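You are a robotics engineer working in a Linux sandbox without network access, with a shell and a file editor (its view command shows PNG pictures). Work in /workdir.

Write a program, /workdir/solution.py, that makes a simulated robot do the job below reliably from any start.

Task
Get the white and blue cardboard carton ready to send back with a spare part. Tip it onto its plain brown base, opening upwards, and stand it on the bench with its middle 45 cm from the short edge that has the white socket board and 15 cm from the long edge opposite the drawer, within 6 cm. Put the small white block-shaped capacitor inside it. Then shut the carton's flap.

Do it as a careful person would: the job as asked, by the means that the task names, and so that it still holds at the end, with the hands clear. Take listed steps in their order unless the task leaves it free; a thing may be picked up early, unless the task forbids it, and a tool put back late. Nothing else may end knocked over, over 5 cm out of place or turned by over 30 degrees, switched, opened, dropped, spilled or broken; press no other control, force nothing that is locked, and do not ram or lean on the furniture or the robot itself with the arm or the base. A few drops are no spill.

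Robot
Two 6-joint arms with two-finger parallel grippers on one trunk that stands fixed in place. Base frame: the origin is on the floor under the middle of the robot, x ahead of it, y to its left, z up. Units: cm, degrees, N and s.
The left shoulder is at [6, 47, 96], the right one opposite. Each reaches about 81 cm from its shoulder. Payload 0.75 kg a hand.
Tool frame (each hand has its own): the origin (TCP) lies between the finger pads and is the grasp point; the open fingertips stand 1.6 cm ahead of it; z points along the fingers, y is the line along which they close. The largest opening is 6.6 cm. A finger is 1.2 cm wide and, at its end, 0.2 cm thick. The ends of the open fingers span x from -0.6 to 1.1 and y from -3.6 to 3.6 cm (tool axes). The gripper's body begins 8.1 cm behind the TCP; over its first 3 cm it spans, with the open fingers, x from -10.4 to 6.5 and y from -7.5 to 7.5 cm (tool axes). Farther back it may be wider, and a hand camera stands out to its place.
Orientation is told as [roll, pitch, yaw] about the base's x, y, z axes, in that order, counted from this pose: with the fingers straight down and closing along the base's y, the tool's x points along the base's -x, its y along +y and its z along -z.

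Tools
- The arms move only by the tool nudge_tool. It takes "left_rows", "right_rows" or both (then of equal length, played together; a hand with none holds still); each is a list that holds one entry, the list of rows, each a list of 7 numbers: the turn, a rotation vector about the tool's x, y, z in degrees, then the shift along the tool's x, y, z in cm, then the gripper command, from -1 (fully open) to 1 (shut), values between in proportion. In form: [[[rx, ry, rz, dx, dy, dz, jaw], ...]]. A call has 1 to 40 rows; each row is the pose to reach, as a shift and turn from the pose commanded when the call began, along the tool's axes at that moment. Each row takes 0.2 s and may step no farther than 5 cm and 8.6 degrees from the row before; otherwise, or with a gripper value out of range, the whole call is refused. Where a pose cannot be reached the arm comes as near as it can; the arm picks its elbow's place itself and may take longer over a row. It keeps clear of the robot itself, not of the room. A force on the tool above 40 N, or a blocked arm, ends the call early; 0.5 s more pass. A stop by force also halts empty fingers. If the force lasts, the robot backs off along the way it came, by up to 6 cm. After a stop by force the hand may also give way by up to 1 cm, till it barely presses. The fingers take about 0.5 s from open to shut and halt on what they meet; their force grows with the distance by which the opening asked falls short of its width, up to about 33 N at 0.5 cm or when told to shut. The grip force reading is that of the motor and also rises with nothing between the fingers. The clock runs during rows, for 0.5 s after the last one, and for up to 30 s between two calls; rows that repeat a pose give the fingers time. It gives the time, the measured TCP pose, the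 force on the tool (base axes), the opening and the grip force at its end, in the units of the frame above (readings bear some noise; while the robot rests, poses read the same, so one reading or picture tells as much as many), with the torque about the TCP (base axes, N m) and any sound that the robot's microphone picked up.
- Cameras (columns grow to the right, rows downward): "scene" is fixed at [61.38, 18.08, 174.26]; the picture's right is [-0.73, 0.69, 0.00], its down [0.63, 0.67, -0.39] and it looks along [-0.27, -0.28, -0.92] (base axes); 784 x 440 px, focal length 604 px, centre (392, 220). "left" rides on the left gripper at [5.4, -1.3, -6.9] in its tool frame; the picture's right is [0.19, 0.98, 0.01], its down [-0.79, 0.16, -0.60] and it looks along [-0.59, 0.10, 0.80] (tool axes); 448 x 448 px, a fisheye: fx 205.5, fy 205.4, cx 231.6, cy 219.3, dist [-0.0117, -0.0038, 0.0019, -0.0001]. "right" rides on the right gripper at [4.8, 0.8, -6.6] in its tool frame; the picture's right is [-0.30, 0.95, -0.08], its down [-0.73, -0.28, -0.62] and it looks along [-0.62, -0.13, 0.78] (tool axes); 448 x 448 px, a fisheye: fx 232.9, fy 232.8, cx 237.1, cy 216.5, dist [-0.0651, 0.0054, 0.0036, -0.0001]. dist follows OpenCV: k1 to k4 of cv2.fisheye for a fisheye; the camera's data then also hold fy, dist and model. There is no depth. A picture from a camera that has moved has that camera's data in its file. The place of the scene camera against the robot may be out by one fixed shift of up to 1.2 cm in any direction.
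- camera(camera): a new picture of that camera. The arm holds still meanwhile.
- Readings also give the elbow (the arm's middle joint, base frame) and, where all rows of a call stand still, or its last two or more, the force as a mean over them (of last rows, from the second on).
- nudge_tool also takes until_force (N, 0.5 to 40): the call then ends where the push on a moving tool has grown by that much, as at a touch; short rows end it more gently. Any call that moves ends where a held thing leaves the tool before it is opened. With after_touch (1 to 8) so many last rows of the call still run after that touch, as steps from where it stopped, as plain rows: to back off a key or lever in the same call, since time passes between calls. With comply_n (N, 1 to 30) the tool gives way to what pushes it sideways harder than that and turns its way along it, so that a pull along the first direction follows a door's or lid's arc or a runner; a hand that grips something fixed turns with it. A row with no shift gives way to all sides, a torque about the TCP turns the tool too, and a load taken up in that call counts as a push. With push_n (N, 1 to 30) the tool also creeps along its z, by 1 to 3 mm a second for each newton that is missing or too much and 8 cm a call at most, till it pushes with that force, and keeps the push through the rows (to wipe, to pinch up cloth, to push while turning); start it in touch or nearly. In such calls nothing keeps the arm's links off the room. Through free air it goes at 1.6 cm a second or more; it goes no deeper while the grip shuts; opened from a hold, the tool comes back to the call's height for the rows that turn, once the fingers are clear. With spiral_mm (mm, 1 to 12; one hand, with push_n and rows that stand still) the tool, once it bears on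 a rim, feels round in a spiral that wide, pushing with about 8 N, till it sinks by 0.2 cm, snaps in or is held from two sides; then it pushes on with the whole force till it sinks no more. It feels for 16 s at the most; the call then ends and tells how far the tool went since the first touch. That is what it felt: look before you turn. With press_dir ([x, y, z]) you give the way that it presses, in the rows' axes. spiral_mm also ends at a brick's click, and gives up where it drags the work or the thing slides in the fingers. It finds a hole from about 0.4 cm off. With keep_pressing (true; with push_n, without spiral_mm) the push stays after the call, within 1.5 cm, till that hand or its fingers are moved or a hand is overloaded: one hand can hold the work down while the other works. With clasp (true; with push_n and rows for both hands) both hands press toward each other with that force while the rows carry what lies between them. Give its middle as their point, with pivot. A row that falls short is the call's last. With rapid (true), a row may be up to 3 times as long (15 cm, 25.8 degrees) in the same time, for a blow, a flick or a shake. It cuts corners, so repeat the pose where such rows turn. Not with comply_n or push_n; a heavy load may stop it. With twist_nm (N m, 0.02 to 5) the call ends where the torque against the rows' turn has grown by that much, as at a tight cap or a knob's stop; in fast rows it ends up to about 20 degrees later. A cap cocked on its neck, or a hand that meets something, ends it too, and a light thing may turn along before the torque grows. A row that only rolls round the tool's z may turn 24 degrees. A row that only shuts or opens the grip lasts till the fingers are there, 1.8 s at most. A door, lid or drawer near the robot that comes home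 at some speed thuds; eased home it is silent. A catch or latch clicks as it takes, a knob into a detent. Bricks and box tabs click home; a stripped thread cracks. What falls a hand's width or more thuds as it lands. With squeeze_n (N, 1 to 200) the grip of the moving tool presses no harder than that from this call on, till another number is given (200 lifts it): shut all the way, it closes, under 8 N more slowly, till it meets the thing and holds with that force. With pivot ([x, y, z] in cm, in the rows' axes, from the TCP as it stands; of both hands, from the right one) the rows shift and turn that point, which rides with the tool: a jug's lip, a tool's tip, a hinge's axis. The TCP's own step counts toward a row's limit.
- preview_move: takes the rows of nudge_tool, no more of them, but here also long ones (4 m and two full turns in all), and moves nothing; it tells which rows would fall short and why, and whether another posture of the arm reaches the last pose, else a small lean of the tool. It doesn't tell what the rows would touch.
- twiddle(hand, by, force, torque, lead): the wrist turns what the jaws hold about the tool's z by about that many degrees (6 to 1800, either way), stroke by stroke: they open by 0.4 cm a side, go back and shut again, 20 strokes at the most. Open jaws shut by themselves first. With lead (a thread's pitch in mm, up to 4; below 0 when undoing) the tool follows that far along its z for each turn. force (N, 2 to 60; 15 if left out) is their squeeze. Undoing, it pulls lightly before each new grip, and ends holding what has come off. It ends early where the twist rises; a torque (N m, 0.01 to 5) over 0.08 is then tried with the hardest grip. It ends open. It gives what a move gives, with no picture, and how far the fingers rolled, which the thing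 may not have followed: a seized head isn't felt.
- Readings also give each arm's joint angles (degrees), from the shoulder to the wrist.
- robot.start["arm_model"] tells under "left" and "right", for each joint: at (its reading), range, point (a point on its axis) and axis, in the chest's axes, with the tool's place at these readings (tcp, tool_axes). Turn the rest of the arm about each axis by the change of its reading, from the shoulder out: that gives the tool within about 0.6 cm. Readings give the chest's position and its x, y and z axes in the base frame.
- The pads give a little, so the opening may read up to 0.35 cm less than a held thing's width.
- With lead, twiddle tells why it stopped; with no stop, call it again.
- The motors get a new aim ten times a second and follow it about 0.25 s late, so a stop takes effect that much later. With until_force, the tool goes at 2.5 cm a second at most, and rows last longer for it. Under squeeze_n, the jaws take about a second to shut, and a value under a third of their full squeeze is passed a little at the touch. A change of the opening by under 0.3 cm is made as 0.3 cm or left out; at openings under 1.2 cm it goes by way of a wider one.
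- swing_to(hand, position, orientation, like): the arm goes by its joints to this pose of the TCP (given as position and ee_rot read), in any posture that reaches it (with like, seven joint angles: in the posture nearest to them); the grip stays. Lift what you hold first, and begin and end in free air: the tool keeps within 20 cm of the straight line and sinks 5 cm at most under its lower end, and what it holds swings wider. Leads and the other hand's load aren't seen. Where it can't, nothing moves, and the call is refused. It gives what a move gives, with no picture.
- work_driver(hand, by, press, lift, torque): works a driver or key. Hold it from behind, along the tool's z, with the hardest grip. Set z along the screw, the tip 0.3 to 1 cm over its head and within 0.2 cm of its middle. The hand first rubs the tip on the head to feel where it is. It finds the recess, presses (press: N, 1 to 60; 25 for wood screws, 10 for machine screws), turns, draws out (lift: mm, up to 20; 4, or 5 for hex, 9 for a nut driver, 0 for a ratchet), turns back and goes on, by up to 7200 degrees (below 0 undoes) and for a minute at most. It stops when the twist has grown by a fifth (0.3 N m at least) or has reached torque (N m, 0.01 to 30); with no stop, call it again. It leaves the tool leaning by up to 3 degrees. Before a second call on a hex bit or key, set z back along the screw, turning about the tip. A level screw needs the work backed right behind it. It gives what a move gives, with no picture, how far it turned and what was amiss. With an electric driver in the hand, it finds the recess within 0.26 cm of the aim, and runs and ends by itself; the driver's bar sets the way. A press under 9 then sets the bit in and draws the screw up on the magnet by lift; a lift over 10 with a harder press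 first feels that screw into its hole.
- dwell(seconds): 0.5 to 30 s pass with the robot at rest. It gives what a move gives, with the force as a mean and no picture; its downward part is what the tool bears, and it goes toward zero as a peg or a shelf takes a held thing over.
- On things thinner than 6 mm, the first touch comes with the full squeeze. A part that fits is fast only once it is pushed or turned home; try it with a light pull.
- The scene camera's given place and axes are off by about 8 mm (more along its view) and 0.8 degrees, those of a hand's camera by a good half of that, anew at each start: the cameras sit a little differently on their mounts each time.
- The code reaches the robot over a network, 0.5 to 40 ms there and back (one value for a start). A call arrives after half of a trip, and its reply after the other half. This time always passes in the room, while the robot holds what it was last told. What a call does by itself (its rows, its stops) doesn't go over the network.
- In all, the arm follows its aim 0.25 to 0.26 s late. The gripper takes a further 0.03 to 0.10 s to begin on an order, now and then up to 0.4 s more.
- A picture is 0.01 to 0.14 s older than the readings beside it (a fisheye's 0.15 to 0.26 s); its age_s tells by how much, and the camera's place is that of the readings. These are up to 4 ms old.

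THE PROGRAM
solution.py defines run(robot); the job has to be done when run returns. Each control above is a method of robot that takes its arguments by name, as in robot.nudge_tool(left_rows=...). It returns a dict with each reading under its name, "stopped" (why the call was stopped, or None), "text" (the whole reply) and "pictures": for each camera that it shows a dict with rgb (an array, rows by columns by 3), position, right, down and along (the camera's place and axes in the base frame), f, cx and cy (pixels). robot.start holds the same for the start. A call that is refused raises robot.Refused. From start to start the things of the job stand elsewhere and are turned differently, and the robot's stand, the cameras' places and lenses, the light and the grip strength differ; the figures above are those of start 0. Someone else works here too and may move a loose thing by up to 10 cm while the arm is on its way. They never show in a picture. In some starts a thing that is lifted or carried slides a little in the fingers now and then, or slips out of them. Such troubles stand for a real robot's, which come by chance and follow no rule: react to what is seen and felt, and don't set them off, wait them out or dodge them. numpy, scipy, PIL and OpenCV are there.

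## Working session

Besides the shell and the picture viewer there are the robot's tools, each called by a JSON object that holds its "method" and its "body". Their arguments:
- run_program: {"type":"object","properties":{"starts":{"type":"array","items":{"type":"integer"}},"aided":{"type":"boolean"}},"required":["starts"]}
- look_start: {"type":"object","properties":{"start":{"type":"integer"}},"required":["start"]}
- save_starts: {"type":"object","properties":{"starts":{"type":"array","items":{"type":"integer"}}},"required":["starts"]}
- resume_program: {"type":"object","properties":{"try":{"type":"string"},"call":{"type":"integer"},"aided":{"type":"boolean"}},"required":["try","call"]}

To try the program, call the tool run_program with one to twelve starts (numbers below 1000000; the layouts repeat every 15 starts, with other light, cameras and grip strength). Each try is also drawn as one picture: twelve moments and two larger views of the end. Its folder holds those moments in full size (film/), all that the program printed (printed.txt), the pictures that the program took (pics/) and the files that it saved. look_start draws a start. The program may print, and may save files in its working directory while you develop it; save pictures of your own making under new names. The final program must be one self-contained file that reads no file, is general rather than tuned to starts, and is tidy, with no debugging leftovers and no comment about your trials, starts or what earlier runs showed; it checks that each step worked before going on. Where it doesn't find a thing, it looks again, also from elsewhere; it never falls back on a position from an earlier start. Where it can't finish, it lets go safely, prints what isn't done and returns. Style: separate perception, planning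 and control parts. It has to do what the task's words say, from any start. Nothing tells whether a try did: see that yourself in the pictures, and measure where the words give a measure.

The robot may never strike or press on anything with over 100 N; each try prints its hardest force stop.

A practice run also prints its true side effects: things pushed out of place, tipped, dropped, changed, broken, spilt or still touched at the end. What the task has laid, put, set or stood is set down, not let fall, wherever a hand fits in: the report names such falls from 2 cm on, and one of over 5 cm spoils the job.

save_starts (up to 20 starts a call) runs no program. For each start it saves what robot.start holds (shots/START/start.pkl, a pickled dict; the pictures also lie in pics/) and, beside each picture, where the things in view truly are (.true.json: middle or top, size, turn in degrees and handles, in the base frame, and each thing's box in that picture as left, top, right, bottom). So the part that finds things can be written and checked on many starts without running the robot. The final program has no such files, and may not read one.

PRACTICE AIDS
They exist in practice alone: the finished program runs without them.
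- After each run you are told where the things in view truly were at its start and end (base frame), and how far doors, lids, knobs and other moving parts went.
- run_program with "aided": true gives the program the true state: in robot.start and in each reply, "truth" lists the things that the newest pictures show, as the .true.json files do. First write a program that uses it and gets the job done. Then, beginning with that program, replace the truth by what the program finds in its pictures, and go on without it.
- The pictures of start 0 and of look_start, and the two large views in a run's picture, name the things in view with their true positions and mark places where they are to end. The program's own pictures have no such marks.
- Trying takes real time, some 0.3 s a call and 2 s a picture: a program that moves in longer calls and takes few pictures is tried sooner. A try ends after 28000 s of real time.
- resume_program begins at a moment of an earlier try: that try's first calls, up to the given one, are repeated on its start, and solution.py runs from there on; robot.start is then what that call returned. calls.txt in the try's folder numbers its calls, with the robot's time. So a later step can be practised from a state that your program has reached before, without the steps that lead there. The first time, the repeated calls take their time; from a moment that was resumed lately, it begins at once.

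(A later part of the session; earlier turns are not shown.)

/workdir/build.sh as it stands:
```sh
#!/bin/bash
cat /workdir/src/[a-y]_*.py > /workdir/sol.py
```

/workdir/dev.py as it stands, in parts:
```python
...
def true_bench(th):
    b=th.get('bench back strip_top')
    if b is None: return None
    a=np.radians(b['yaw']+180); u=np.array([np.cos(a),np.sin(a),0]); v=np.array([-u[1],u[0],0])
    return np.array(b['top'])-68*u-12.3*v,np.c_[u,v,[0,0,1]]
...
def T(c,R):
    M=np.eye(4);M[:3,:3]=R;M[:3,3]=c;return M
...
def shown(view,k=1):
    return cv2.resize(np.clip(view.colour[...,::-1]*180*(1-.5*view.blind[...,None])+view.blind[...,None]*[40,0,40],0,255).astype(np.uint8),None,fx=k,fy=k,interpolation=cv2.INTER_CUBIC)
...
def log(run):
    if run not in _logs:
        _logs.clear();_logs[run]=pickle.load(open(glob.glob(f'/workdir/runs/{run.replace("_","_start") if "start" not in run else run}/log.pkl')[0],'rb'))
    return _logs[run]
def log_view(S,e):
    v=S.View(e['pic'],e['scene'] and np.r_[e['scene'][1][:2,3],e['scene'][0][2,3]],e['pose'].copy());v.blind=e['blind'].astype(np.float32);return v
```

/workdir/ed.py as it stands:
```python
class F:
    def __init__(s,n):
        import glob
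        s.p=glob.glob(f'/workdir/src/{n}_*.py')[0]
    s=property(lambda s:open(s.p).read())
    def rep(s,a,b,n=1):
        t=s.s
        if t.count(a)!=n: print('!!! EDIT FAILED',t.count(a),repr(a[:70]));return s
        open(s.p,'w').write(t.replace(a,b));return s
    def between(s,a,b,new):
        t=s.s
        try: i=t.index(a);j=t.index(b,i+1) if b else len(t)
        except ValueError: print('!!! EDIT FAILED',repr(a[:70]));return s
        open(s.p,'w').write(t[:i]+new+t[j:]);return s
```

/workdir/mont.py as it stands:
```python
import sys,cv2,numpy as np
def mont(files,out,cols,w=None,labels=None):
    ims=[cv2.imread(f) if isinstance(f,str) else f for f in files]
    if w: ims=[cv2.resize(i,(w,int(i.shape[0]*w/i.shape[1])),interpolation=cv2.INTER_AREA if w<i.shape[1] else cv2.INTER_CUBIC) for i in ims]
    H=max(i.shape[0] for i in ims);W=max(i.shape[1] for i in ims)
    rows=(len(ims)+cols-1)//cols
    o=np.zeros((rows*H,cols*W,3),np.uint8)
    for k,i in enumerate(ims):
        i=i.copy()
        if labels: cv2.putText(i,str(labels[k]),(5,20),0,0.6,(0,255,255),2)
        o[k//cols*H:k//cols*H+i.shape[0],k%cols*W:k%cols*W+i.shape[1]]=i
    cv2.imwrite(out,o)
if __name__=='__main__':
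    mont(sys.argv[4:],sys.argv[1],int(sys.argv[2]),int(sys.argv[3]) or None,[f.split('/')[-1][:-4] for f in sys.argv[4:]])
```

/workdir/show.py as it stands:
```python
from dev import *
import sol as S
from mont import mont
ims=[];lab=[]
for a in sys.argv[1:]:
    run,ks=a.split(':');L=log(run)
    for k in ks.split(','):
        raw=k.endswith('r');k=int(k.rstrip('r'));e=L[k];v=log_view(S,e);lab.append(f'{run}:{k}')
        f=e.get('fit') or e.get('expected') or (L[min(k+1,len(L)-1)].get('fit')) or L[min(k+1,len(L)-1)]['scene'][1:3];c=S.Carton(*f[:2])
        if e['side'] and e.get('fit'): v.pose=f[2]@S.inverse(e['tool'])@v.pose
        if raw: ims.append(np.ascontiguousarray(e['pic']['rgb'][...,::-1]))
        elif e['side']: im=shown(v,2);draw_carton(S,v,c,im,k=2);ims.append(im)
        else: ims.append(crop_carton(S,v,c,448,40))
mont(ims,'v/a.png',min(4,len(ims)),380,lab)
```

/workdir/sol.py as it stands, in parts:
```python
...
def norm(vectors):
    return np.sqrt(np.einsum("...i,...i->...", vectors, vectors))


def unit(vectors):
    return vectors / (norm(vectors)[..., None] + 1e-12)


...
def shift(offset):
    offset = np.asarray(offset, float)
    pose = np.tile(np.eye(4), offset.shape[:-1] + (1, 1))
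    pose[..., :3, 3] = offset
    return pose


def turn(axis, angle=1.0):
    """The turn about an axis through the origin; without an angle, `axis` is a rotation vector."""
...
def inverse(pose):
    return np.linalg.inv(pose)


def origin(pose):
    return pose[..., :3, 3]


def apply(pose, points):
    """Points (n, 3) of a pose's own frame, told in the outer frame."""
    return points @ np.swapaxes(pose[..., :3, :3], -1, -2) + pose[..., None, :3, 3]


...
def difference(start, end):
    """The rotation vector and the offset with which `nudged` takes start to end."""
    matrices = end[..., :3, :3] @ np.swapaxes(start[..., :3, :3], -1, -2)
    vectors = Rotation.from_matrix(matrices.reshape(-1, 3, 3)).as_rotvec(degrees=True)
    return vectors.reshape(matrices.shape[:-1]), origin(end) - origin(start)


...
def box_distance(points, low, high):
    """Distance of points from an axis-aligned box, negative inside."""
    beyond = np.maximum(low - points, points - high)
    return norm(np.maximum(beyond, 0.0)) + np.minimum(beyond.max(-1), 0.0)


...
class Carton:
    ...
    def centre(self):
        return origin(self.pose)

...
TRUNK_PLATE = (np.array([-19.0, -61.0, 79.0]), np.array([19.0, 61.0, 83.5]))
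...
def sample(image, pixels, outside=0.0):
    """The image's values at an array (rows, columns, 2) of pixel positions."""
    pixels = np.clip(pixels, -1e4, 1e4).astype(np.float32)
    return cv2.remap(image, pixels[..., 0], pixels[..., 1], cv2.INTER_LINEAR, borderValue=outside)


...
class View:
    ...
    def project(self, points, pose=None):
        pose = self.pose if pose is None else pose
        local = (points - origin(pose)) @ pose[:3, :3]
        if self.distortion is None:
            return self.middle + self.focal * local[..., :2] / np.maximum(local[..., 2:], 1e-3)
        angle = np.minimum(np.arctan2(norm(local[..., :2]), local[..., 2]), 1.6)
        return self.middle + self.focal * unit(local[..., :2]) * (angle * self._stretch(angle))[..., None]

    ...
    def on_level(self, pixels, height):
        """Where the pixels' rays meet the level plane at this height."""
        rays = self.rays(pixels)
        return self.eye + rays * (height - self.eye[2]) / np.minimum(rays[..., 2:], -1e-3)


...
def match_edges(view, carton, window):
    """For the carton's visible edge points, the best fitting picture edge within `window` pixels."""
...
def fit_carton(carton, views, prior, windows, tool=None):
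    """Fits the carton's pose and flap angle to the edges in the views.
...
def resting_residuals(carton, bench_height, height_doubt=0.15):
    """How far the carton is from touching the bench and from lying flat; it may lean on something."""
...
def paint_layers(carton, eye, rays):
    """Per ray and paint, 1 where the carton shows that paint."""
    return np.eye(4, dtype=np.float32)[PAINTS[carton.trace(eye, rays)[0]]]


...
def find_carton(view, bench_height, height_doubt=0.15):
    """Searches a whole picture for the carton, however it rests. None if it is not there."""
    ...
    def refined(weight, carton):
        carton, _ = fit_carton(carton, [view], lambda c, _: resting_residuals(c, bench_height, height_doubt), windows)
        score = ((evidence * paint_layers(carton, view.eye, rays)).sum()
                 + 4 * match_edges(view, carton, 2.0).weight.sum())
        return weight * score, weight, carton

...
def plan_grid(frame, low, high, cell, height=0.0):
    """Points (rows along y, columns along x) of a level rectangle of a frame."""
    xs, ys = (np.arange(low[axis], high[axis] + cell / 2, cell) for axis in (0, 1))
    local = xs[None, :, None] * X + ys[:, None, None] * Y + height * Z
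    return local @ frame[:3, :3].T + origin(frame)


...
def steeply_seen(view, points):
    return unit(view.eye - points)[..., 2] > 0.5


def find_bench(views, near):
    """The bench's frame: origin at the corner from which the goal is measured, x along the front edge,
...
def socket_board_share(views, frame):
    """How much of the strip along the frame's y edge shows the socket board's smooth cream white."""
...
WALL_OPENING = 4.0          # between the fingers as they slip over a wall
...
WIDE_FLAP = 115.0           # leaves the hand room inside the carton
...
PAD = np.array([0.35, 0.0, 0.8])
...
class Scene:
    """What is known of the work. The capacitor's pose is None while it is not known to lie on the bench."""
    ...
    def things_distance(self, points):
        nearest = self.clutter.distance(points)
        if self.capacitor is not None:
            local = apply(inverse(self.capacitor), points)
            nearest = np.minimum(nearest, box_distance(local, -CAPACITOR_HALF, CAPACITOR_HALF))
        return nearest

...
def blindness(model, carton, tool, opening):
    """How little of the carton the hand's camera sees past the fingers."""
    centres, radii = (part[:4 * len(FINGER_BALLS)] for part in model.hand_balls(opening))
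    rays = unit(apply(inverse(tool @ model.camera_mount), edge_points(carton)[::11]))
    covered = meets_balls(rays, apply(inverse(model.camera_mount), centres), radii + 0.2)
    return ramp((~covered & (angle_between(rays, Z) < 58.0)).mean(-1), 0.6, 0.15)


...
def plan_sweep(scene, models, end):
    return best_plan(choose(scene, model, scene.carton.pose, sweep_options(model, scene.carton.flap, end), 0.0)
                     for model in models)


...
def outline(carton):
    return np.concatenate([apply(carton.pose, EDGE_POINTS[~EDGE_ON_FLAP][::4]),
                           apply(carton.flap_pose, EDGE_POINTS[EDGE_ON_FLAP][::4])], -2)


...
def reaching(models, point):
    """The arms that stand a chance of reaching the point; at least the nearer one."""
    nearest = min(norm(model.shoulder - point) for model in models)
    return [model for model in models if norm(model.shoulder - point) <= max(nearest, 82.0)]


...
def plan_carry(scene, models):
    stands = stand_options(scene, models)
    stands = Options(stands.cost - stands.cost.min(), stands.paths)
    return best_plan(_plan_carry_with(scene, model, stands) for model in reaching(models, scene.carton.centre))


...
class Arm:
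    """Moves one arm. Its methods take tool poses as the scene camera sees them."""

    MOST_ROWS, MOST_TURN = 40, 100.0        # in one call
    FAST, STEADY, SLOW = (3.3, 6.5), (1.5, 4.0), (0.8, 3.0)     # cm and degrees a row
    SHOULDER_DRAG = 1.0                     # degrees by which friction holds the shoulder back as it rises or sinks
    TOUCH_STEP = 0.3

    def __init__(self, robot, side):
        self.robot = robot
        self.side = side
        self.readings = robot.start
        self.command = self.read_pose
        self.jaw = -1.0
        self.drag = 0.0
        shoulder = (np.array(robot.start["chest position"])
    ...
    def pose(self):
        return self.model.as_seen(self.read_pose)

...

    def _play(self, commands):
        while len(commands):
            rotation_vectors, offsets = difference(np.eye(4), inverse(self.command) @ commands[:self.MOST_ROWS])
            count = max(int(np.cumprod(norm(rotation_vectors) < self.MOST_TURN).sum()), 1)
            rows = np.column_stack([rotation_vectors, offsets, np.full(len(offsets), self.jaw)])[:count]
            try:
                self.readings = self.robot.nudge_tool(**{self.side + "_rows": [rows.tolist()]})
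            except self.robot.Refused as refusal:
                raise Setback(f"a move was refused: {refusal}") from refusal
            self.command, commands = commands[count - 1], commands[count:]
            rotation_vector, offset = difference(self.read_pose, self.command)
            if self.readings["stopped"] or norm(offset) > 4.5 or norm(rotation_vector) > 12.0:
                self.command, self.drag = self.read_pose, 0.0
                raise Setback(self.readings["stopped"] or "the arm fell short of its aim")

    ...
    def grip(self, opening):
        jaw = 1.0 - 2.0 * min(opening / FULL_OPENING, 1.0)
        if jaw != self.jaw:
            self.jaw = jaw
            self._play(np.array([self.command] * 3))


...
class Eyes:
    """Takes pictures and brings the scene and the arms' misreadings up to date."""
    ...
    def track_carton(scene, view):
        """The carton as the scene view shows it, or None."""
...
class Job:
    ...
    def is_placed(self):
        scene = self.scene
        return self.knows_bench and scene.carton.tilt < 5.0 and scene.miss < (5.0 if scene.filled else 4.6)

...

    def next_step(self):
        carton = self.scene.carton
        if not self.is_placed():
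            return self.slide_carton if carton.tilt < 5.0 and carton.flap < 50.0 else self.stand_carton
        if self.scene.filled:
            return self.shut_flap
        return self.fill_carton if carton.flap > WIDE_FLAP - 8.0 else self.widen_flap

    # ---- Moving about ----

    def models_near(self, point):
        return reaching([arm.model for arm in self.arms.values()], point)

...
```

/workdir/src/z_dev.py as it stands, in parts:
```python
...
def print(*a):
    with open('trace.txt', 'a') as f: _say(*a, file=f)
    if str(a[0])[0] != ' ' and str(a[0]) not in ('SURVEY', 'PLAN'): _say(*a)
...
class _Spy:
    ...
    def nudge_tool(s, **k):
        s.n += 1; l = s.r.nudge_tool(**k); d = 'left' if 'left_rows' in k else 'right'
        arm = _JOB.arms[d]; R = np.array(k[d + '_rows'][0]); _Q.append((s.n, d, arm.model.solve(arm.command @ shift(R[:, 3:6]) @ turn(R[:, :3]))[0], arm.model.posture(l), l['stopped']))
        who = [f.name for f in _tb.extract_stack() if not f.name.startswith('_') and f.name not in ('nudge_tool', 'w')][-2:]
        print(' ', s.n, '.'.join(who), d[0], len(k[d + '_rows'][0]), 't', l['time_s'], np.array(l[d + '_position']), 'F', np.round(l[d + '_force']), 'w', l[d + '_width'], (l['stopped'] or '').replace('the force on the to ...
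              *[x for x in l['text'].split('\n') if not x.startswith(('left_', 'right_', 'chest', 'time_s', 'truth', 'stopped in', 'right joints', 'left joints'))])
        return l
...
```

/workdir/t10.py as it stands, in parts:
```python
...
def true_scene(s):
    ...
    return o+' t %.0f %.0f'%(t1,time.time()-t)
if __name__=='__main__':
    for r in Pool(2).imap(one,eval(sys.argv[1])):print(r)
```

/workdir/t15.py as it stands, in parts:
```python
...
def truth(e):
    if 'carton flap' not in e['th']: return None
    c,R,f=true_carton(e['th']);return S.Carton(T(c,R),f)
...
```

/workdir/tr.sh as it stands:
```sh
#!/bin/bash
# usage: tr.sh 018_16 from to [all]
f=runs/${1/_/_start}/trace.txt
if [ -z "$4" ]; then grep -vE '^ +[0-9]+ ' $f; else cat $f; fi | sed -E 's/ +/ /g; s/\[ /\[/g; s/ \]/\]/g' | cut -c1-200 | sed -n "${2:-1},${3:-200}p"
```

```bash
cd /workdir && cat > e1.py <<'EOF'
from ed import F
F('f').rep("    def _play(self, commands):","    def _play(self, commands, **options):").rep("""[rows.tolist()]})""","""[rows.tolist()]}, **options)""").rep("""            self._play(np.array([self.command] * 3))
""","""            self._play(np.array([self.command] * 3), squeeze_n=self.FIRM)

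    def pinch_gently(self):
        \"\"\"Shuts the fingers slowly, so that what they meet is not whipped round, and then firmly.\"\"\"
        self.jaw = 1.0
        for squeeze in (self.GENTLE, self.FIRM):
            self._play(np.array([self.command] * 3), squeeze_n=squeeze)
""").rep("""    TOUCH_STEP = 0.3
""","""    GENTLE, FIRM = 6.0, 200.0               # limits of the grip, in N
    TOUCH_STEP = 0.3
""")
F('e').rep("""    \"\"\"The carton's poses from just above where it is to just above the target. It turns once it is under way.\"\"\"""",
"""    \"\"\"The carton's poses from just after the lift to just above the target. It turns once it is under way.\"\"\"""").rep("np.linspace(0.0, 1.0, 9)[:, None]","np.linspace(0.06, 1.0, 9)[:, None]").rep("""def _plan_carry_with(scene, model, stands):""",'''def whipping(scene, pinched, pads):
    """How far the carton may swing into its neighbours as the pads turn it flat against them."""
    def gap(poses):
        return scene.things_distance(outline(replace(scene.carton, pose=poses))).min(-1)

    worst = np.minimum(*(gap(shift(pads) @ turn(Z, doubt) @ shift(-pads) @ pinched) for doubt in (-4.0, 4.0)))
    return 4 * np.maximum(min(gap(scene.carton.pose), 1.5) - worst, 0.0)


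def _plan_carry_with(scene, model, stands):''').rep("""    cost += blindness(model, carton, entries[:, 0], WALL_OPENING)
""","""    cost += blindness(model, carton, entries[:, 0], WALL_OPENING) + whipping(scene, pinched, origin(entries[:, -1]))
""").rep("outline(Carton(carried[:, 1:], carton.flap))","outline(Carton(carried, carton.flap))")
F('g').rep("""        arm.grip(0.0)
        pinched =""","""        arm.pinch_gently()
        pinched =""").between("    def next_step(self):","    # ---- Moving about ----",'''    def next_step(self):
        scene = self.scene
        upright, narrow = scene.carton.tilt < 5.0, scene.carton.flap < WIDE_FLAP - 8.0
        if self.is_placed():
            return self.shut_flap if scene.filled else self.widen_flap if narrow else self.fill_carton
        if upright and scene.carton.flap < 50.0:
            return self.slide_carton
        if upright and scene.carton.flap < 85.0 and plan_sweep(scene, self.models_near(scene.focus), WIDE_FLAP).cost < 2.5:
            return self.widen_flap
        return self.stand_carton

''')
F('z_dev'[:1]) if 0 else None
EOF
python e1.py; sed -i "s/'w', l\[d + '_width'\],/'w', l[d + '_width'], 'g', l[d + '_grip_force'],/" src/z_dev.py; ./build.sh
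cat > t17.py <<'EOF'
from t10 import *
def one2(s):
    sc,ms=true_scene(s)
    if sc is None or sc.carton.tilt>45: return None
    def desc(sc):
        p=S.plan_carry(sc,ms);g=p.path[-1];pin=sc.carton.pose@g@S.inverse(p.hold)
        return 'carry %s %.1f pad %s z %s mis %s whip %.1f'%(p.model.side[0],p.cost,S.apply(g,S.PAD[None])[0],g[:3,2],S.difference(g,p.hold)[0].round(),S.whipping(sc,pin,S.origin(sc.carton.pose@g)))
    o='%3d f%3.0f gap %.1f '%(s,sc.carton.flap,sc.things_distance(S.outline(sc.carton)).min())+desc(sc)
    if sc.carton.flap<85:
        q=S.plan_sweep(sc,S.reaching(ms,sc.focus),S.WIDE_FLAP);o+=' | open %s %.1f '%(q.model.side[0],q.cost)+desc(replace(sc,carton=replace(sc.carton,flap=115.)))
    return o
if __name__=='__main__':
    for r in Pool(2).imap(one2,eval(sys.argv[1])):
        if r: print(' '.join(r.split()))
EOF
time python t17.py "range(0,72)"
```

```text
0 f 82 gap 2.2 carry r 1.4 pad [-0. 7.9 1.6] z [-0.5 -0.2 -0.8] mis [12. -0. 0.] whip 0.3 | open l 0.5 carry r 0.9 pad [-1.2 7.9 0.8] z [-0.5 -0.2 -0.8] mis [12. -0. 0.] whip 0.3
2 f 95 gap 1.8 carry r 1.1 pad [4.9 2.2 0.8] z [ 0. -0.5 -0.9] mis [0. 0. 0.] whip 0.7
4 f 94 gap 0.5 carry r 4.3 pad [2.2 7.9 0.7] z [ 0.3 -0.2 -0.9] mis [12. -0. 0.] whip 1.9
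7 f 76 gap 3.2 carry r 0.6 pad [-1.2 -7.9 1.6] z [-0.5 0. -0.9] mis [0. 0. 0.] whip 0.0 | open r 0.4 carry r 0.1 pad [1.2 7.9 0.8] z [ 0. 0. -1.] mis [0. 0. 0.] whip 0.0
8 f 65 gap 1.3 carry r 2.4 pad [-0. 7.9 0.8] z [-0.5 -0.2 -0.8] mis [12. -0. 0.] whip 1.2 | open l 0.7 carry r 0.9 pad [1.2 7.9 0.8] z [ 0. 0. -1.] mis [0. 0. 0.] whip 0.2
10 f 72 gap 1.4 carry l 1.5 pad [1.2 7.9 1.6] z [-0.5 -0.1 -0.9] mis [12. 1. 12.] whip 0.0 | open l 0.4 carry l 1.1 pad [-0. 7.9 0.8] z [-0.3 -0.1 -1. ] mis [12. 1. 12.] whip 0.0
15 f100 gap 2.2 carry r 1.7 pad [-1.2 7.9 0.8] z [-0.5 -0.2 -0.8] mis [12. -0. 0.] whip 0.2
17 f 82 gap 1.8 carry r 3.7 pad [0. 7.9 1.6] z [-0.3 -0.1 -1. ] mis [12. 1. 12.] whip 0.4 | open l 0.5 carry r 1.4 pad [4.9 2.2 0.8] z [ 0. -0.5 -0.9] mis [0. 0. 0.] whip 1.0
19 f 69 gap 0.7 carry l 6.7 pad [-0. 7.9 1.6] z [-0.7 -0. -0.7] mis [12. 1. 12.] whip 1.2 | open l 0.5 carry r 3.4 pad [0. 7.9 1.5] z [ 0. -0.2 -1. ] mis [12. 1. 12.] whip 1.2
22 f 75 gap 3.2 carry l 2.6 pad [-1.2 7.9 1.6] z [-0.7 -0. -0.7] mis [12. 1. 12.] whip 0.0 | open l 0.4 carry r 1.4 pad [2.2 7.9 1.5] z [ 0.3 -0.2 -0.9] mis [12. -0. 0.] whip 0.0
23 f 98 gap 1.3 carry r 1.1 pad [-0. 7.9 0.8] z [-0.3 -0.1 -1. ] mis [12. 1. 12.] whip 0.0
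25 f 72 gap 2.2 carry l 6.6 pad [-1.2 7.9 1.6] z [-0.7 -0.1 -0.7] mis [12. -0. 0.] whip 2.0 | open l 0.8 carry l 4.6 pad [4.9 2.2 1.6] z [-0.1 -0.7 -0.7] mis [ 0. -12. 0.] whip 0.9
30 f 90 gap 2.2 carry r 1.4 pad [-1.2 7.9 0.8] z [-0.5 -0.2 -0.8] mis [12. -0. 0.] whip 0.3
32 f 93 gap 1.8 carry r 1.5 pad [4.9 2.2 0.8] z [ 0. -0.5 -0.9] mis [0. 0. 0.] whip 0.7
34 f 97 gap 0.6 carry l 1.9 pad [-1.2 7.9 1.6] z [-0.7 -0. -0.7] mis [12. 1. 12.] whip 0.0
37 f 92 gap 3.2 carry r 0.6 pad [0. 7.9 1.6] z [-0.3 0. -1. ] mis [0. 0. 0.] whip 0.0
38 f 69 gap 1.3 carry r 1.5 pad [ 1.2 -7.9 1.6] z [-0.5 0.1 -0.9] mis [-12. 1. -12.] whip 0.0 | open r 0.7 carry r 0.9 pad [-1.2 -7.9 0.8] z [-0.5 0.1 -0.9] mis [-12. 1. -12.] whip 0.0
40 f 88 gap 1.0 carry l 6.9 pad [4.9 4.5 1.6] z [-0.3 -0.5 -0.8] mis [ 1. -12. 12.] whip 0.0
45 f 82 gap 2.2 carry r 1.4 pad [-1.2 7.9 0.8] z [-0.5 -0.2 -0.8] mis [12. -0. 0.] whip 0.2 | open l 0.5 carry r 1.0 pad [-1.2 7.9 0.8] z [-0.5 -0.2 -0.8] mis [12. -0. 0.] whip 0.2
47 f 65 gap 1.8 carry r 5.5 pad [-0. 7.9 0.8] z [-0.5 -0.2 -0.8] mis [12. -0. 0.] whip 3.4 | open l 0.7 carry r 1.6 pad [4.9 2.2 0.8] z [ 0. -0.5 -0.9] mis [0. 0. 0.] whip 1.0
49 f 97 gap 0.6 carry l 1.6 pad [-1.2 7.9 1.6] z [-0.7 -0. -0.7] mis [12. 1. 12.] whip 0.0
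52 f 82 gap 3.2 carry r 0.9 pad [1.2 7.9 1.6] z [-0.3 0.1 -1. ] mis [ 0. 0. 12.] whip 0.0 | open r 0.3 carry r 0.2 pad [0. 7.9 0.8] z [ 0. 0. -1.] mis [0. 0. 0.] whip 0.0
53 f 95 gap 1.3 carry r 0.8 pad [-1.2 -7.9 1.6] z [-0.5 0.2 -0.8] mis [-12. -0. -0.] whip 0.0
55 f 74 gap 2.2 carry l 6.8 pad [4.9 2.2 1.6] z [-0.1 -0.7 -0.7] mis [ 0. -12. 0.] whip 0.7 | open l 0.8 carry l 4.6 pad [4.9 2.2 1.6] z [-0.1 -0.7 -0.7] mis [ 0. -12. 0.] whip 0.7
60 f 95 gap 2.1 carry r 1.8 pad [-1.2 7.9 0.8] z [-0.5 -0.2 -0.8] mis [12. -0. 0.] whip 0.5
62 f 82 gap 1.8 carry r 3.7 pad [0. 7.9 1.6] z [-0.3 -0.1 -1. ] mis [12. 1. 12.] whip 0.1 | open l 0.4 carry r 1.2 pad [4.9 2.2 0.8] z [ 0. -0.5 -0.9] mis [0. 0. 0.] whip 0.7
64 f 92 gap 0.6 carry l 1.7 pad [-1.2 7.9 1.6] z [-0.7 -0. -0.7] mis [12. 1. 12.] whip 0.0
67 f 68 gap 3.2 carry l 2.9 pad [-1.2 7.9 0.8] z [-0.7 -0. -0.7] mis [12. 1. 12.] whip 0.0 | open l 0.5 carry l 3.9 pad [-1.2 -7.9 1.6] z [-0.7 0.1 -0.7] mis [-12. -0. 0.] whip 0.0
68 f 90 gap 1.2 carry r 1.0 pad [1.2 7.9 0.8] z [-0.3 -0.1 -1. ] mis [12. 1. 12.] whip 0.0
70 f 63 gap 0.9 carry l 4.9 pad [-0. 7.9 1.6] z [-0.7 -0. -0.7] mis [12. 1. 12.] whip 0.0 | open l 0.6 carry r 1.9 pad [2.2 7.9 1.6] z [ 0.3 -0.3 -0.9] mis [12. 1. 12.] whip 0.0
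real	1m26.181s
user	2m34.308s
sys	0m10.569s
```

```bash
cd /workdir && ./tr.sh 019_65 1 200 | grep -nE 'cap |gauge|Setback' | head -14 | cut -c1-130; ./tr.sh 019_70 1 200 | tail -14
```

```text
4: cap 3 1.36 True [46.5 -15.8 78.] [0. 0. 1.] err [0.4 -0.3 -0.2] yaw -5 tilt 0
13: cap 16 1.44 True [46.5 -15.8 78.] [0. 0. 1.] err [0.7 -0.2 -0.1] yaw -5 tilt 0
18: cap 21 1.43 True [46.5 -15.8 78.] [0. 0. 1.] err [0.7 -0.2 -0.1] yaw -5 tilt 0
22: cap 22 1.62 True [47.1 -15.8 78.] [0. 0. 1.] err [1.2 -0.2 -0.1] yaw -5 tilt 0
23: gauge 22 1.70 True [47.1 -15.8 78.] [0. 0. 1.] err [1.2 -0.2 -0.1] yaw 1 tilt 0
25: cap 23 0.62 False [44.5 -8.1 78.9] [-1. 0. 0.] err [-1.3 7.5 0.8] yaw 151 tilt 0
26: gauge 23 0.35 False [44.4 -7.6 78.9] [-1. 0. 0.] err [-1.4 8. 0.8] yaw 145 tilt 0
27:Setback: the capacitor is not where it was seen.
28: cap 24 0.71 False [55.3 0.8 78.9] [-1. 0. 0.] err [9.5 16.4 0.8] yaw 151 tilt 0
32: cap 26 0.71 False [44.2 -11.5 78.9] [-1. 0. 0.] err [-1.7 4.2 0.8] yaw 79 tilt 0
36: cap 28 1.44 True [46.7 -15.9 78.] [0. 0. 1.] err [0.8 -0.3 -0.1] yaw -5 tilt 0
39: cap 29 1.55 True [46.8 -15.6 78.] [0. 0. 1.] err [0.9 0. -0.1] yaw -5 tilt 0
40: gauge 29 1.64 True [46.8 -15.6 78.] [0. 0. 1.] err [0.9 0. -0.1] yaw 1 tilt 0
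42: cap 30 0.65 False [44. -8. 78.9] [-1. 0. 0.] err [-1.9 7.7 0.8] yaw -161 tilt 0
Setback: no safe way was found to carry the carton.
SURVEY 44 [32. -24. 80.5] tilt 90.0 flap -0.4 | true low 75.7 tilt 0.3 flap -0.0 err [76.6 -61.8 -72.3][-8.9 -6.7 1.3] bench 75.5 miss 11.4 cup [8.6 18.6] filled True
Setback: no safe way was found to carry the carton.
SURVEY 45 [32. -24. 80.5] tilt 90.0 flap -0.4 | true low 75.7 tilt 0.3 flap -0.0 err [76.6 -61.8 -72.3][-8.9 -6.7 1.3] bench 75.5 miss 11.4 cup [8.6 18.6] filled True
Setback: no safe way was found to carry the carton.
SURVEY 46 [32. -24. 80.5] tilt 90.0 flap -0.4 | true low 75.7 tilt 0.3 flap -0.0 err [76.6 -61.8 -72.3][-8.9 -6.7 1.3] bench 75.5 miss 11.4 cup [8.6 18.6] filled True
Setback: no safe way was found to carry the carton.
SURVEY 47 [32. -24. 80.5] tilt 90.0 flap -0.4 | true low 75.7 tilt 0.3 flap -0.0 err [76.6 -61.8 -72.3][-8.9 -6.7 1.3] bench 75.5 miss 11.4 cup [8.6 18.6] filled True
Setback: no safe way was found to carry the carton.
SURVEY 48 [32. -24. 80.5] tilt 90.0 flap -0.4 | true low 75.7 tilt 0.3 flap -0.0 err [76.6 -61.8 -72.2][-8.9 -6.7 1.3] bench 75.5 miss 11.4 cup [8.6 18.6] filled True
Setback: no safe way was found to carry the carton.
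SURVEY 49 [32. -24. 80.5] tilt 90.0 flap -0.4 | true low 75.7 tilt 0.3 flap -0.0 err [76.6 -61.8 -72.3][-8.9 -6.7 1.3] bench 75.5 miss 11.4 cup [8.6 18.6] filled True
Not done: the carton does not stand at its place.
real 275
```

```bash
cd /workdir && ./tr.sh 019_70 1 200 | grep -n -B6 -m1 'tilt 90.0 flap -0' | cut -c1-170; python show.py 019_65:22r,23r,26r 019_70:40r,41r,41,42,42r
```

```text
43-PLAN shut the flap right 0.0 z [0.3 0. -0.9]
44- refit 38 [99. 100. 99. 100.] [39.4 -17.1 79.] tilt 0.2 flap 112.4 | true low 75.7 tilt 0.2 flap 110.7 err [0. 0.1 -0.7][-1.7 0.1 -0.2] mis [-1. 0.7 1.2] [-1.9 0.9 -1.
45- refit 40 [99. 99. 99. 76.] [39.4 -17.1 79.] tilt 0.3 flap 112.4 | true low 75.7 tilt 0.2 flap 110.7 err [-0. 0.2 -0.7][-1.7 0.1 -0.2] mis [-1.5 0.6 2.3] [-2.1 1.3 -1.
46-PLAN take a look left 0.0 z [0.3 -0.6 -0.8]
47- refit 42 [74. 72. 45. 86. 75. 72.] NONE mis [-1. 2.5 -0.1] [-1.4 0.8 0.5]
48-Setback: the carton is not where it was seen.
49:SURVEY 43 [32. -24. 80.5] tilt 90.0 flap -0.4 | true low 75.7 tilt 0.3 flap -0.0 err [76.6 -61.8 -72.3][-8.9 -6.7 1.3] bench 75.5 miss 11.4 cup [8.6 18.6] filled True
```

View /workdir/v/a.png

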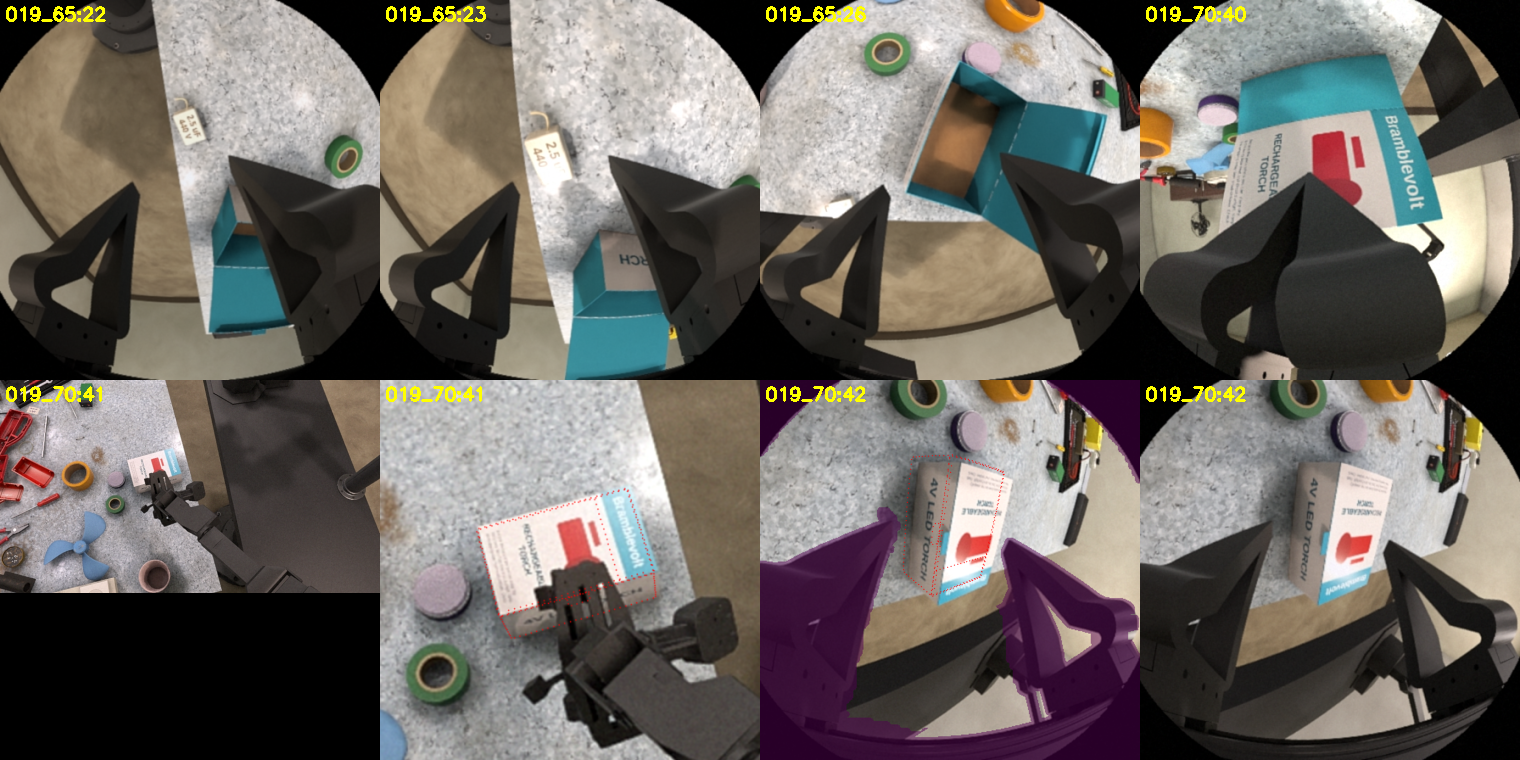

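```bash
cd /workdir && ls runs/*/log.pkl | tr '\n' ' '; cat > t18.py <<'EOF'
from t15 import *
def one(run):
    L=log(run);o=[]
    for k,e in enumerate(L):
        t=truth(e)
        if t is None or t.flap>20 or 'survey' not in e['who'] or e['side']: continue
        v=log_view(S,e);sc=S.Scene(e['scene'][0],None,S.Carton(*e['scene'][1:3]));
        def d(c): return 'NONE' if c is None else '%s %.0f flap %.0f ag %.2f'%(c.centre-sc.carton.centre,S.norm(S.difference(t.pose,c.pose)[0]),c.flap,_ag(v,c)[0])
        band=S.apply(sc.carton.flap_pose,np.array([[x,y,0] for x in np.arange(.7,9.5,.3) for y in (4.9,7.5)]));col=S.sample(v.colour,v.project(band)[None])[0];r,g,b=np.median(col,0)
        o.append(f'{run}:{k} tf {t.flap} before {_ag(v,sc.carton)[0]:.2f} track {d(S.Eyes.track_carton(sc,v))} find {d(S.find_carton(v,sc.height))} band {(min(g,b)-r)/max(g,b):.2f}');break
    return '\n'.join(o)
if __name__=='__main__':
    for r in Pool(2).imap(one,sys.argv[1].split(',')):
        if r:print(r)
EOF
R=016_9,016_14,018_0,018_91,019_16,019_67,019_70,019_19,019_25; python t18.py $R
cat > e1.py <<'EOF'
from ed import F
F('b').rep("0.22, 0.36)","0.12, 0.36)").rep("seen, white = clear & (teal > 0.4)","seen, white = clear & (teal > 0.6)").rep("(colour.max(2) > 0.3) | (teal > 0.4)","(colour.max(2) > 0.3) | (teal > 0.6)")
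EOF
python e1.py; ./build.sh;  python t18.py $R
```

```text
runs/005_start4/log.pkl runs/006_start4/log.pkl runs/007_start37/log.pkl runs/008_start52/log.pkl runs/009_start52/log.pkl runs/012_start0/log.pkl runs/012_start3/log.pkl runs/013_start1/log.pkl runs/013_start9/log.pkl runs/014_start1/log.pkl runs/015_start10/log.pkl runs/015_start13/log.pkl runs/015_start14/log.pkl runs/015_start9/log.pkl runs/016_start0/log.pkl runs/016_start14/log.pkl runs/016_start9/log.pkl runs/018_start0/log.pkl runs/018_start16/log.pkl runs/018_start67/log.pkl runs/018_start91/log.pkl runs/019_start16/log.pkl runs/019_start19/log.pkl runs/019_start25/log.pkl runs/019_start65/log.pkl runs/019_start67/log.pkl runs/019_start70/log.pkl multiprocessing.pool.RemoteTraceback: 
"""
Traceback (most recent call last):
  File "/workdir/t18.py", line 10, in one
    o.append(f'{run}:{k} tf {t.flap} before {_ag(v,sc.carton)[0]:.2f} track {d(S.Eyes.track_carton(sc,v))} find {d(S.find_carton(v,sc.height))} band {(min(g,b)-r)/max(g,b):.2f}');break
                                             ^^^
NameError: name '_ag' is not defined. Did you mean: 'ag'?
"""

The above exception was the direct cause of the following exception:

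Traceback (most recent call last):
  File "/workdir/t18.py", line 13, in <module>
    for r in Pool(2).imap(one,sys.argv[1].split(',')):
             ~~~~~~~~~~~~^^^^^^^^^^^^^^^^^^^^^^^^^^^^
NameError: name '_ag' is not defined
multiprocessing.pool.RemoteTraceback: 
"""
Traceback (most recent call last):
  File "/workdir/t18.py", line 10, in one
    o.append(f'{run}:{k} tf {t.flap} before {_ag(v,sc.carton)[0]:.2f} track {d(S.Eyes.track_carton(sc,v))} find {d(S.find_carton(v,sc.height))} band {(min(g,b)-r)/max(g,b):.2f}');break
                                             ^^^
NameError: name '_ag' is not defined. Did you mean: 'ag'?
"""

The above exception was the direct cause of the following exception:

Traceback (most recent call last):
  File "/workdir/t18.py", line 13, in <module>
    for r in Pool(2).imap(one,sys.argv[1].split(',')):
             ~~~~~~~~~~~~^^^^^^^^^^^^^^^^^^^^^^^^^^^^
NameError: name '_ag' is not defined
```

```bash
cd /workdir && sed -i 's/_ag(/S.agreement(/g' t18.py; R=016_9,016_14,018_0,018_91,019_16,019_67,019_70,019_19,019_25; python t18.py $R 2>&1 | tail -12
```

```text
016_9:63 tf -0.0 before 0.98 track [-0.  -0.1  0. ] 1 flap -0 ag 0.99 find [-0.  -0.1  0. ] 1 flap -0 ag 0.99 band 0.33
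016_14:42 tf -0.0 before 0.98 track [-0.1 -0.   0. ] 0 flap -1 ag 0.99 find [-0.1 -0.   0. ] 0 flap -1 ag 0.99 band 0.34
018_0:40 tf -0.0 before 0.99 track [-0. -0.  0.] 1 flap 1 ag 0.99 find [ 0. -0.  0.] 1 flap 1 ag 0.99 band 0.54
018_91:37 tf -0.0 before 0.93 track [-0.  0.  0.] 0 flap 1 ag 0.93 find [-0.  0.  0.] 0 flap 1 ag 0.93 band 0.26
019_16:45 tf -0.0 before 0.95 track [-0.2  0.  -0. ] 0 flap 2 ag 0.97 find [-0.2  0.  -0. ] 0 flap 10 ag 0.97 band 0.31
019_67:46 tf -0.0 before 0.99 track [-0.  0. -0.] 0 flap 0 ag 0.99 find [-0. -0.  0.] 0 flap 0 ag 0.99 band 0.39
019_70:43 tf -0.0 before 0.94 track [-0.  -0.3 -0.1] 1 flap 0 ag 0.94 find [-0.  -0.3 -0.1] 1 flap -1 ag 0.94 band 0.08
019_19:37 tf -0.0 before 0.96 track [-0.  0.  0.] 1 flap -0 ag 0.97 find [-0.   0.   0.1] 1 flap -1 ag 0.97 band 0.41
019_25:49 tf -0.0 before 0.99 track [0. 0. 0.] 1 flap -0 ag 0.99 find [0. 0. 0.] 1 flap 0 ag 0.99 band 0.44
```

```bash
cd /workdir && cat t6.py t8.py t13.py; ls *.py
```

```text
import os;os.environ['OMP_NUM_THREADS']=os.environ['OPENBLAS_NUM_THREADS']='1'
from dev import *
import sol as S,time
from mont import mont
from multiprocessing import Pool
np.set_printoptions(precision=1,suppress=True,linewidth=200)
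def one(s):
    st,th=load(s);c,R,f=true_carton(th);t=time.time()
    v=scene_view(S,st);k=S.find_carton(v,76,.7)
    if k is None: return s,None,None,None
    r,d=S.difference(T(c,R),k.pose)
    return s,np.r_[r,d,k.flap-f,S.agreement(v,k)[0]*100,time.time()-t],crop_carton(S,v,k),(k.pose,k.flap)
if __name__=='__main__':
    res=Pool(2).map(one,range(100))
    pickle.dump({r[0]:r[3] for r in res},open('v/cartons.pkl','wb'))
    A=np.array([r[1] for r in res if r[1] is not None]);print('none',[r[0] for r in res if r[1] is None])
    print('med',np.median(A,0),'mad',1.48*np.median(np.abs(A-np.median(A,0)),0),np.sort(A[:,7])[:8])
    res=[r for r in res if r[1] is not None]
    res.sort(key=lambda r:-max(np.abs(r[1][:3]).max(),abs(r[1][6])/3))
    for r in res[:8]:print(r[0],r[1])
    mont([r[2] for r in res[:8]],'v/a.png',4,None,[r[0] for r in res[:8]])
import os;os.environ['OMP_NUM_THREADS']=os.environ['OPENBLAS_NUM_THREADS']='1'
from dev import *
import sol as S,time
from mont import mont
from multiprocessing import Pool
np.set_printoptions(precision=2,suppress=True,linewidth=200)
K=pickle.load(open('v/cartons.pkl','rb'))
def one(s):
    st,th=load(s);c,R,f=true_carton(th);tb=true_bench(th)
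    if K[s] is None or tb is None: return
    k=S.Carton(*K[s]);v=scene_view(S,st)
    b=S.find_bench(v,np.r_[k.centre[:2],k.corners[:,2].min()])
    if b is None: print(s,'no bench');return
    e=(S.inverse(b)@k.pose)[:2,3]-((c-tb[0])@tb[1])[:2]
    cl=S.Clutter(b);cl.update(v,k)
    ce=np.zeros(2)
    if cl.cup is None: print(s,'no cup')
    elif 'plastic cup' in th: ce=cl.cup-((th['plastic cup']['centre']-tb[0])@tb[1])[:2]
    im=S.sample(shown(v),v.project(cl.grid))
    for n,col in (('small',(0,255,255)),('large',(0,0,255)),('unseen',(255,0,0))): im[(cl.distances[n]>0)&(cl.distances[n]<.45)]=col
    if cl.cup is not None: cv2.circle(im,tuple(((cl.cup-cl.LOW)/.4).astype(int).tolist()),11,(0,255,0))
    return s,np.r_[e,S.difference(T(*tb),b)[0][2],ce],im[50:175,50:245][::-1].copy()
if __name__=='__main__':
    res=[r for r in Pool(2).map(one,range(100)) if r]
    A=np.array([r[1] for r in res]);print(A.mean(0),A.std(0))
    for r in res:
        if np.abs(r[1]/[.7,.7,1.5,1,1]).max()>1:print(r[0],r[1])
    sel=[r for r in res if r[0] in (0,1,7,14,16,17,22,24,26,28,33,34,44,45,56,62,73,77,86,91)]
    mont([r[2] for r in sel],'v/b.png',5,300,[r[0] for r in sel])
import os;os.environ['OMP_NUM_THREADS']=os.environ['OPENBLAS_NUM_THREADS']='1'
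from dev import *
import sol as S,time
from multiprocessing import Pool
np.set_printoptions(precision=2,suppress=True,linewidth=200)
K=pickle.load(open('v/cartons.pkl','rb'))
def one(s):
    st,th=load(s);tb=true_bench(th)
    if tb is None: return
    v=scene_view(S,st);k=S.Carton(*K[s]);b=T(*tb);c=th['fan capacitor'];p=np.array(c['centre'])
    g=S.plan_grid(b,(-4,-4),(64,36),.2,1.8);l=S.plan_grid(np.eye(4),(-4,-4),(64,36),.2)
    hid=(S.sample(v.blind,v.project(g),1.)>.1)|(k.trace(v.eye,S.unit(g-v.eye))[0]>=0)
    ok=~S.grown(hid,4)&(l[...,:2].min(2)>0)&(l[...,0]<60)&(l[...,1]<32)
    near=S.norm(g-p)<4.5;t=time.time()
    if not (ok&near).any(): return
    a=S.match_capacitor(v,g,ok&near,range(0,360,15));t=time.time()-t;d=S.match_capacitor(v,g,ok&~near,range(0,360,15))
    return s,a.score,(np.degrees(np.arctan2(a.pose[1,0],a.pose[0,0]))-c['yaw']+180)%360-180,d.score,*(S.inverse(b)@d.pose)[:2,3],hid[S.norm(g-p)<2.5].mean(),t
if __name__=='__main__':
    A=np.array([r for r in Pool(2).map(one,range(100)) if r]);A=A[A[:,6]<.2]
    print(len(A),np.percentile(A[:,1],[0,5,25,50,100]),np.percentile(A[:,3],[50,90,100]),np.percentile(abs(A[:,2]),[50,90,100]))
    print(A[np.argsort(A[:,1]-A[:,3])[:8]])
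dev.py
e1.py
ed.py
mont.py
show.py
sol.py
solution.py
t1.py
t10.py
t11.py
t12.py
t13.py
t15.py
t16.py
t17.py
t18.py
t2.py
t3.py
t4.py
t5.py
t6.py
t7.py
t8.py
t9.py
tab.py
```

```bash
cd /workdir && cat > e1.py <<'EOF'
from ed import F
F('c').between("def steeply_seen(","def find_bench(",'''def plainly_seen(view, points):
    """Whether points on the bench are seen from steeply above, and not behind the robot's trunk plate."""
    on_plate = view.on_level(view.project(points), TRUNK_PLATE[1][2])
    return (unit(view.eye - points)[..., 2] > 0.5) & (box_distance(on_plate, *TRUNK_PLATE) > 1.0)


''').rep("steeply_seen(","plainly_seen(",2)
F('b').between("    def refined(weight, carton):",None,'''    def refined(weight, carton):
        carton, _ = fit_carton(carton, [view], lambda c, _: resting_residuals(c, bench_height, height_doubt), windows)
        score = ((evidence * paint_layers(carton, view.eye, rays)).sum()
                 + 4 * match_edges(view, carton, 2.0).weight.sum())
        return weight * score * (0.97 if 3 < carton.tilt < 45 else 1.0), weight, carton

    best = max((refined(*guess[1:]) for guess in guesses[:8]), key=lambda result: result[0])
    for sign, (axis, flap) in product((-1, 1), ((X + Z, 0), (Y, 0), (Y, 12), (0 * Y, 12))):
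        trial = Carton(best[2].pose @ turn(axis, 7 * sign), max(best[2].flap + sign * flap, 0))
        best = max(best, refined(best[1], trial), key=lambda result: result[0])
    return best[2]
''')
EOF
python e1.py; ./build.sh; time python t6.py
cat > t19.py <<'EOF'
from t15 import *
def one(run):
    L=log(run);ks=[k for k,e in enumerate(L) if 'get_bearings' in e['who'] and e.get('fit')]
    k=ks[0];e=L[k];far,near=log_view(S,L[k-1]),log_view(S,e);f=e['fit'];near.pose=f[2]@S.inverse(e['tool'])@near.pose
    c=S.Carton(*f[:2]);b=S.find_bench([far,near],np.r_[c.centre[:2],e['scene'][0][2,3]]);tb=true_bench(e['th'])
    if b is None or tb is None: return f'{run} none {tb is None}'
    return f"{run} {(S.inverse(b)@c.pose)[:2,3]-((truth(e).centre-tb[0])@tb[1])[:2]} {S.difference(T(*tb),b)[0][2]:.1f} {S.socket_board_share([far,near],b):.2f}"
if __name__=='__main__':
    for r in Pool(2).imap(one,sys.argv[1].split(',')): print(r)
EOF
python t19.py 016_9,016_14,018_0,018_91,019_16,019_67,019_70,019_19,019_25,019_65 2>&1 | tail
```

```text
none []
med [ 0.1 -0.1  0.1  0.1  0.2  0.6 -0.  99.7  2.7] mad [0.7 0.7 0.5 1.2 0.9 0.7 1.9 0.4 0.1] [93.4 95.3 95.4 96.1 96.3 96.6 97.7 98.1]
70 [-8.6 -1.  -0.9 -1.3 -0.1  0.4  7.9 97.7  2.6]
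38 [-7.6  1.1  0.6 -0.9  0.3  1.  11.1 93.4  2.7]
78 [-0.1  1.1 -0.1 -1.7  1.1  0.4 22.5 99.7  2.7]
99 [ -2.8  -3.4  -0.2   2.3  -2.8   0.2 -20.3 100.    2.6]
36 [-0.4 -0.8  0.1  0.1  1.8 -0.2 17.9 99.7  2.6]
13 [ 0.1 -0.  -0.1  0.  -0.4  0.1 16.6 99.7  2.6]
97 [-5.2 -0.3  0.3 -0.8  0.3  1.2  6.8 96.3  2.7]
84 [ -1.1   0.2  -1.1  -0.2  -0.2   0.7  14.5 100.    2.8]
016_9 [-1.   0.2] 0.5 0.11
016_14 [-1.4  0.4] 0.9 0.27
018_0 [-1.  -0.2] 0.6 0.18
018_91 [-1.2  0.2] -0.1 0.14
019_16 [-0.6  0.5] 0.0 0.03
019_67 [-1. -0.] -0.0 0.00
019_70 [-0.5  0.4] -0.8 0.00
019_19 [-0.9  0.4] 0.0 0.09
019_25 [-3.   0.1] 1.2 0.39
019_65 [-0.7  0.6] -0.6 0.38
real	2m20.181s
user	4m25.244s
sys	0m0.905s
```

```bash
cd /workdir && grep -h ' bench [0-9] ' runs/019_start{16,67,70}/trace.txt; cat > t20.py <<'EOF'
from t15 import *
from mont import mont
ims=[]
for run in sys.argv[1].split(','):
    L=log(run);k=[k for k,e in enumerate(L) if 'get_bearings' in e['who'] and e.get('fit')][0]
    e=L[k];far,near=log_view(S,L[k-1]),log_view(S,e);f=e['fit'];near.pose=f[2]@S.inverse(e['tool'])@near.pose
    c=S.Carton(*f[:2]);b=S.find_bench([far,near],np.r_[c.centre[:2],e['scene'][0][2,3]])
    g=S.plan_grid(b,(-15,-15),(65,65),.2)
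    for v in (far,near):
        im=S.sample(shown(v),v.project(g));im[75,::3]=(0,0,255);im[::3,75]=(0,0,255);ims.append(im[::-1].copy())
mont(ims,'v/b.png',4,380,['']*len(ims))
EOF
python t20.py 019_25,019_67,019_70,019_16
```

```text
  bench 2 (array([17.9, 72.5, 76.8]), np.float64(0.03))
  bench 3 (array([17.9, 72.5, 76.8]), np.float64(0.34))
  bench 2 (array([25.2, 27.5, 76.1]), np.float64(0.0))
  bench 3 (array([25.2, 27.5, 76.1]), np.float64(0.19))
  bench 2 (array([24. , 25. , 75.5]), np.float64(0.0))
  bench 3 (array([24. , 25. , 75.5]), np.float64(0.19))
```

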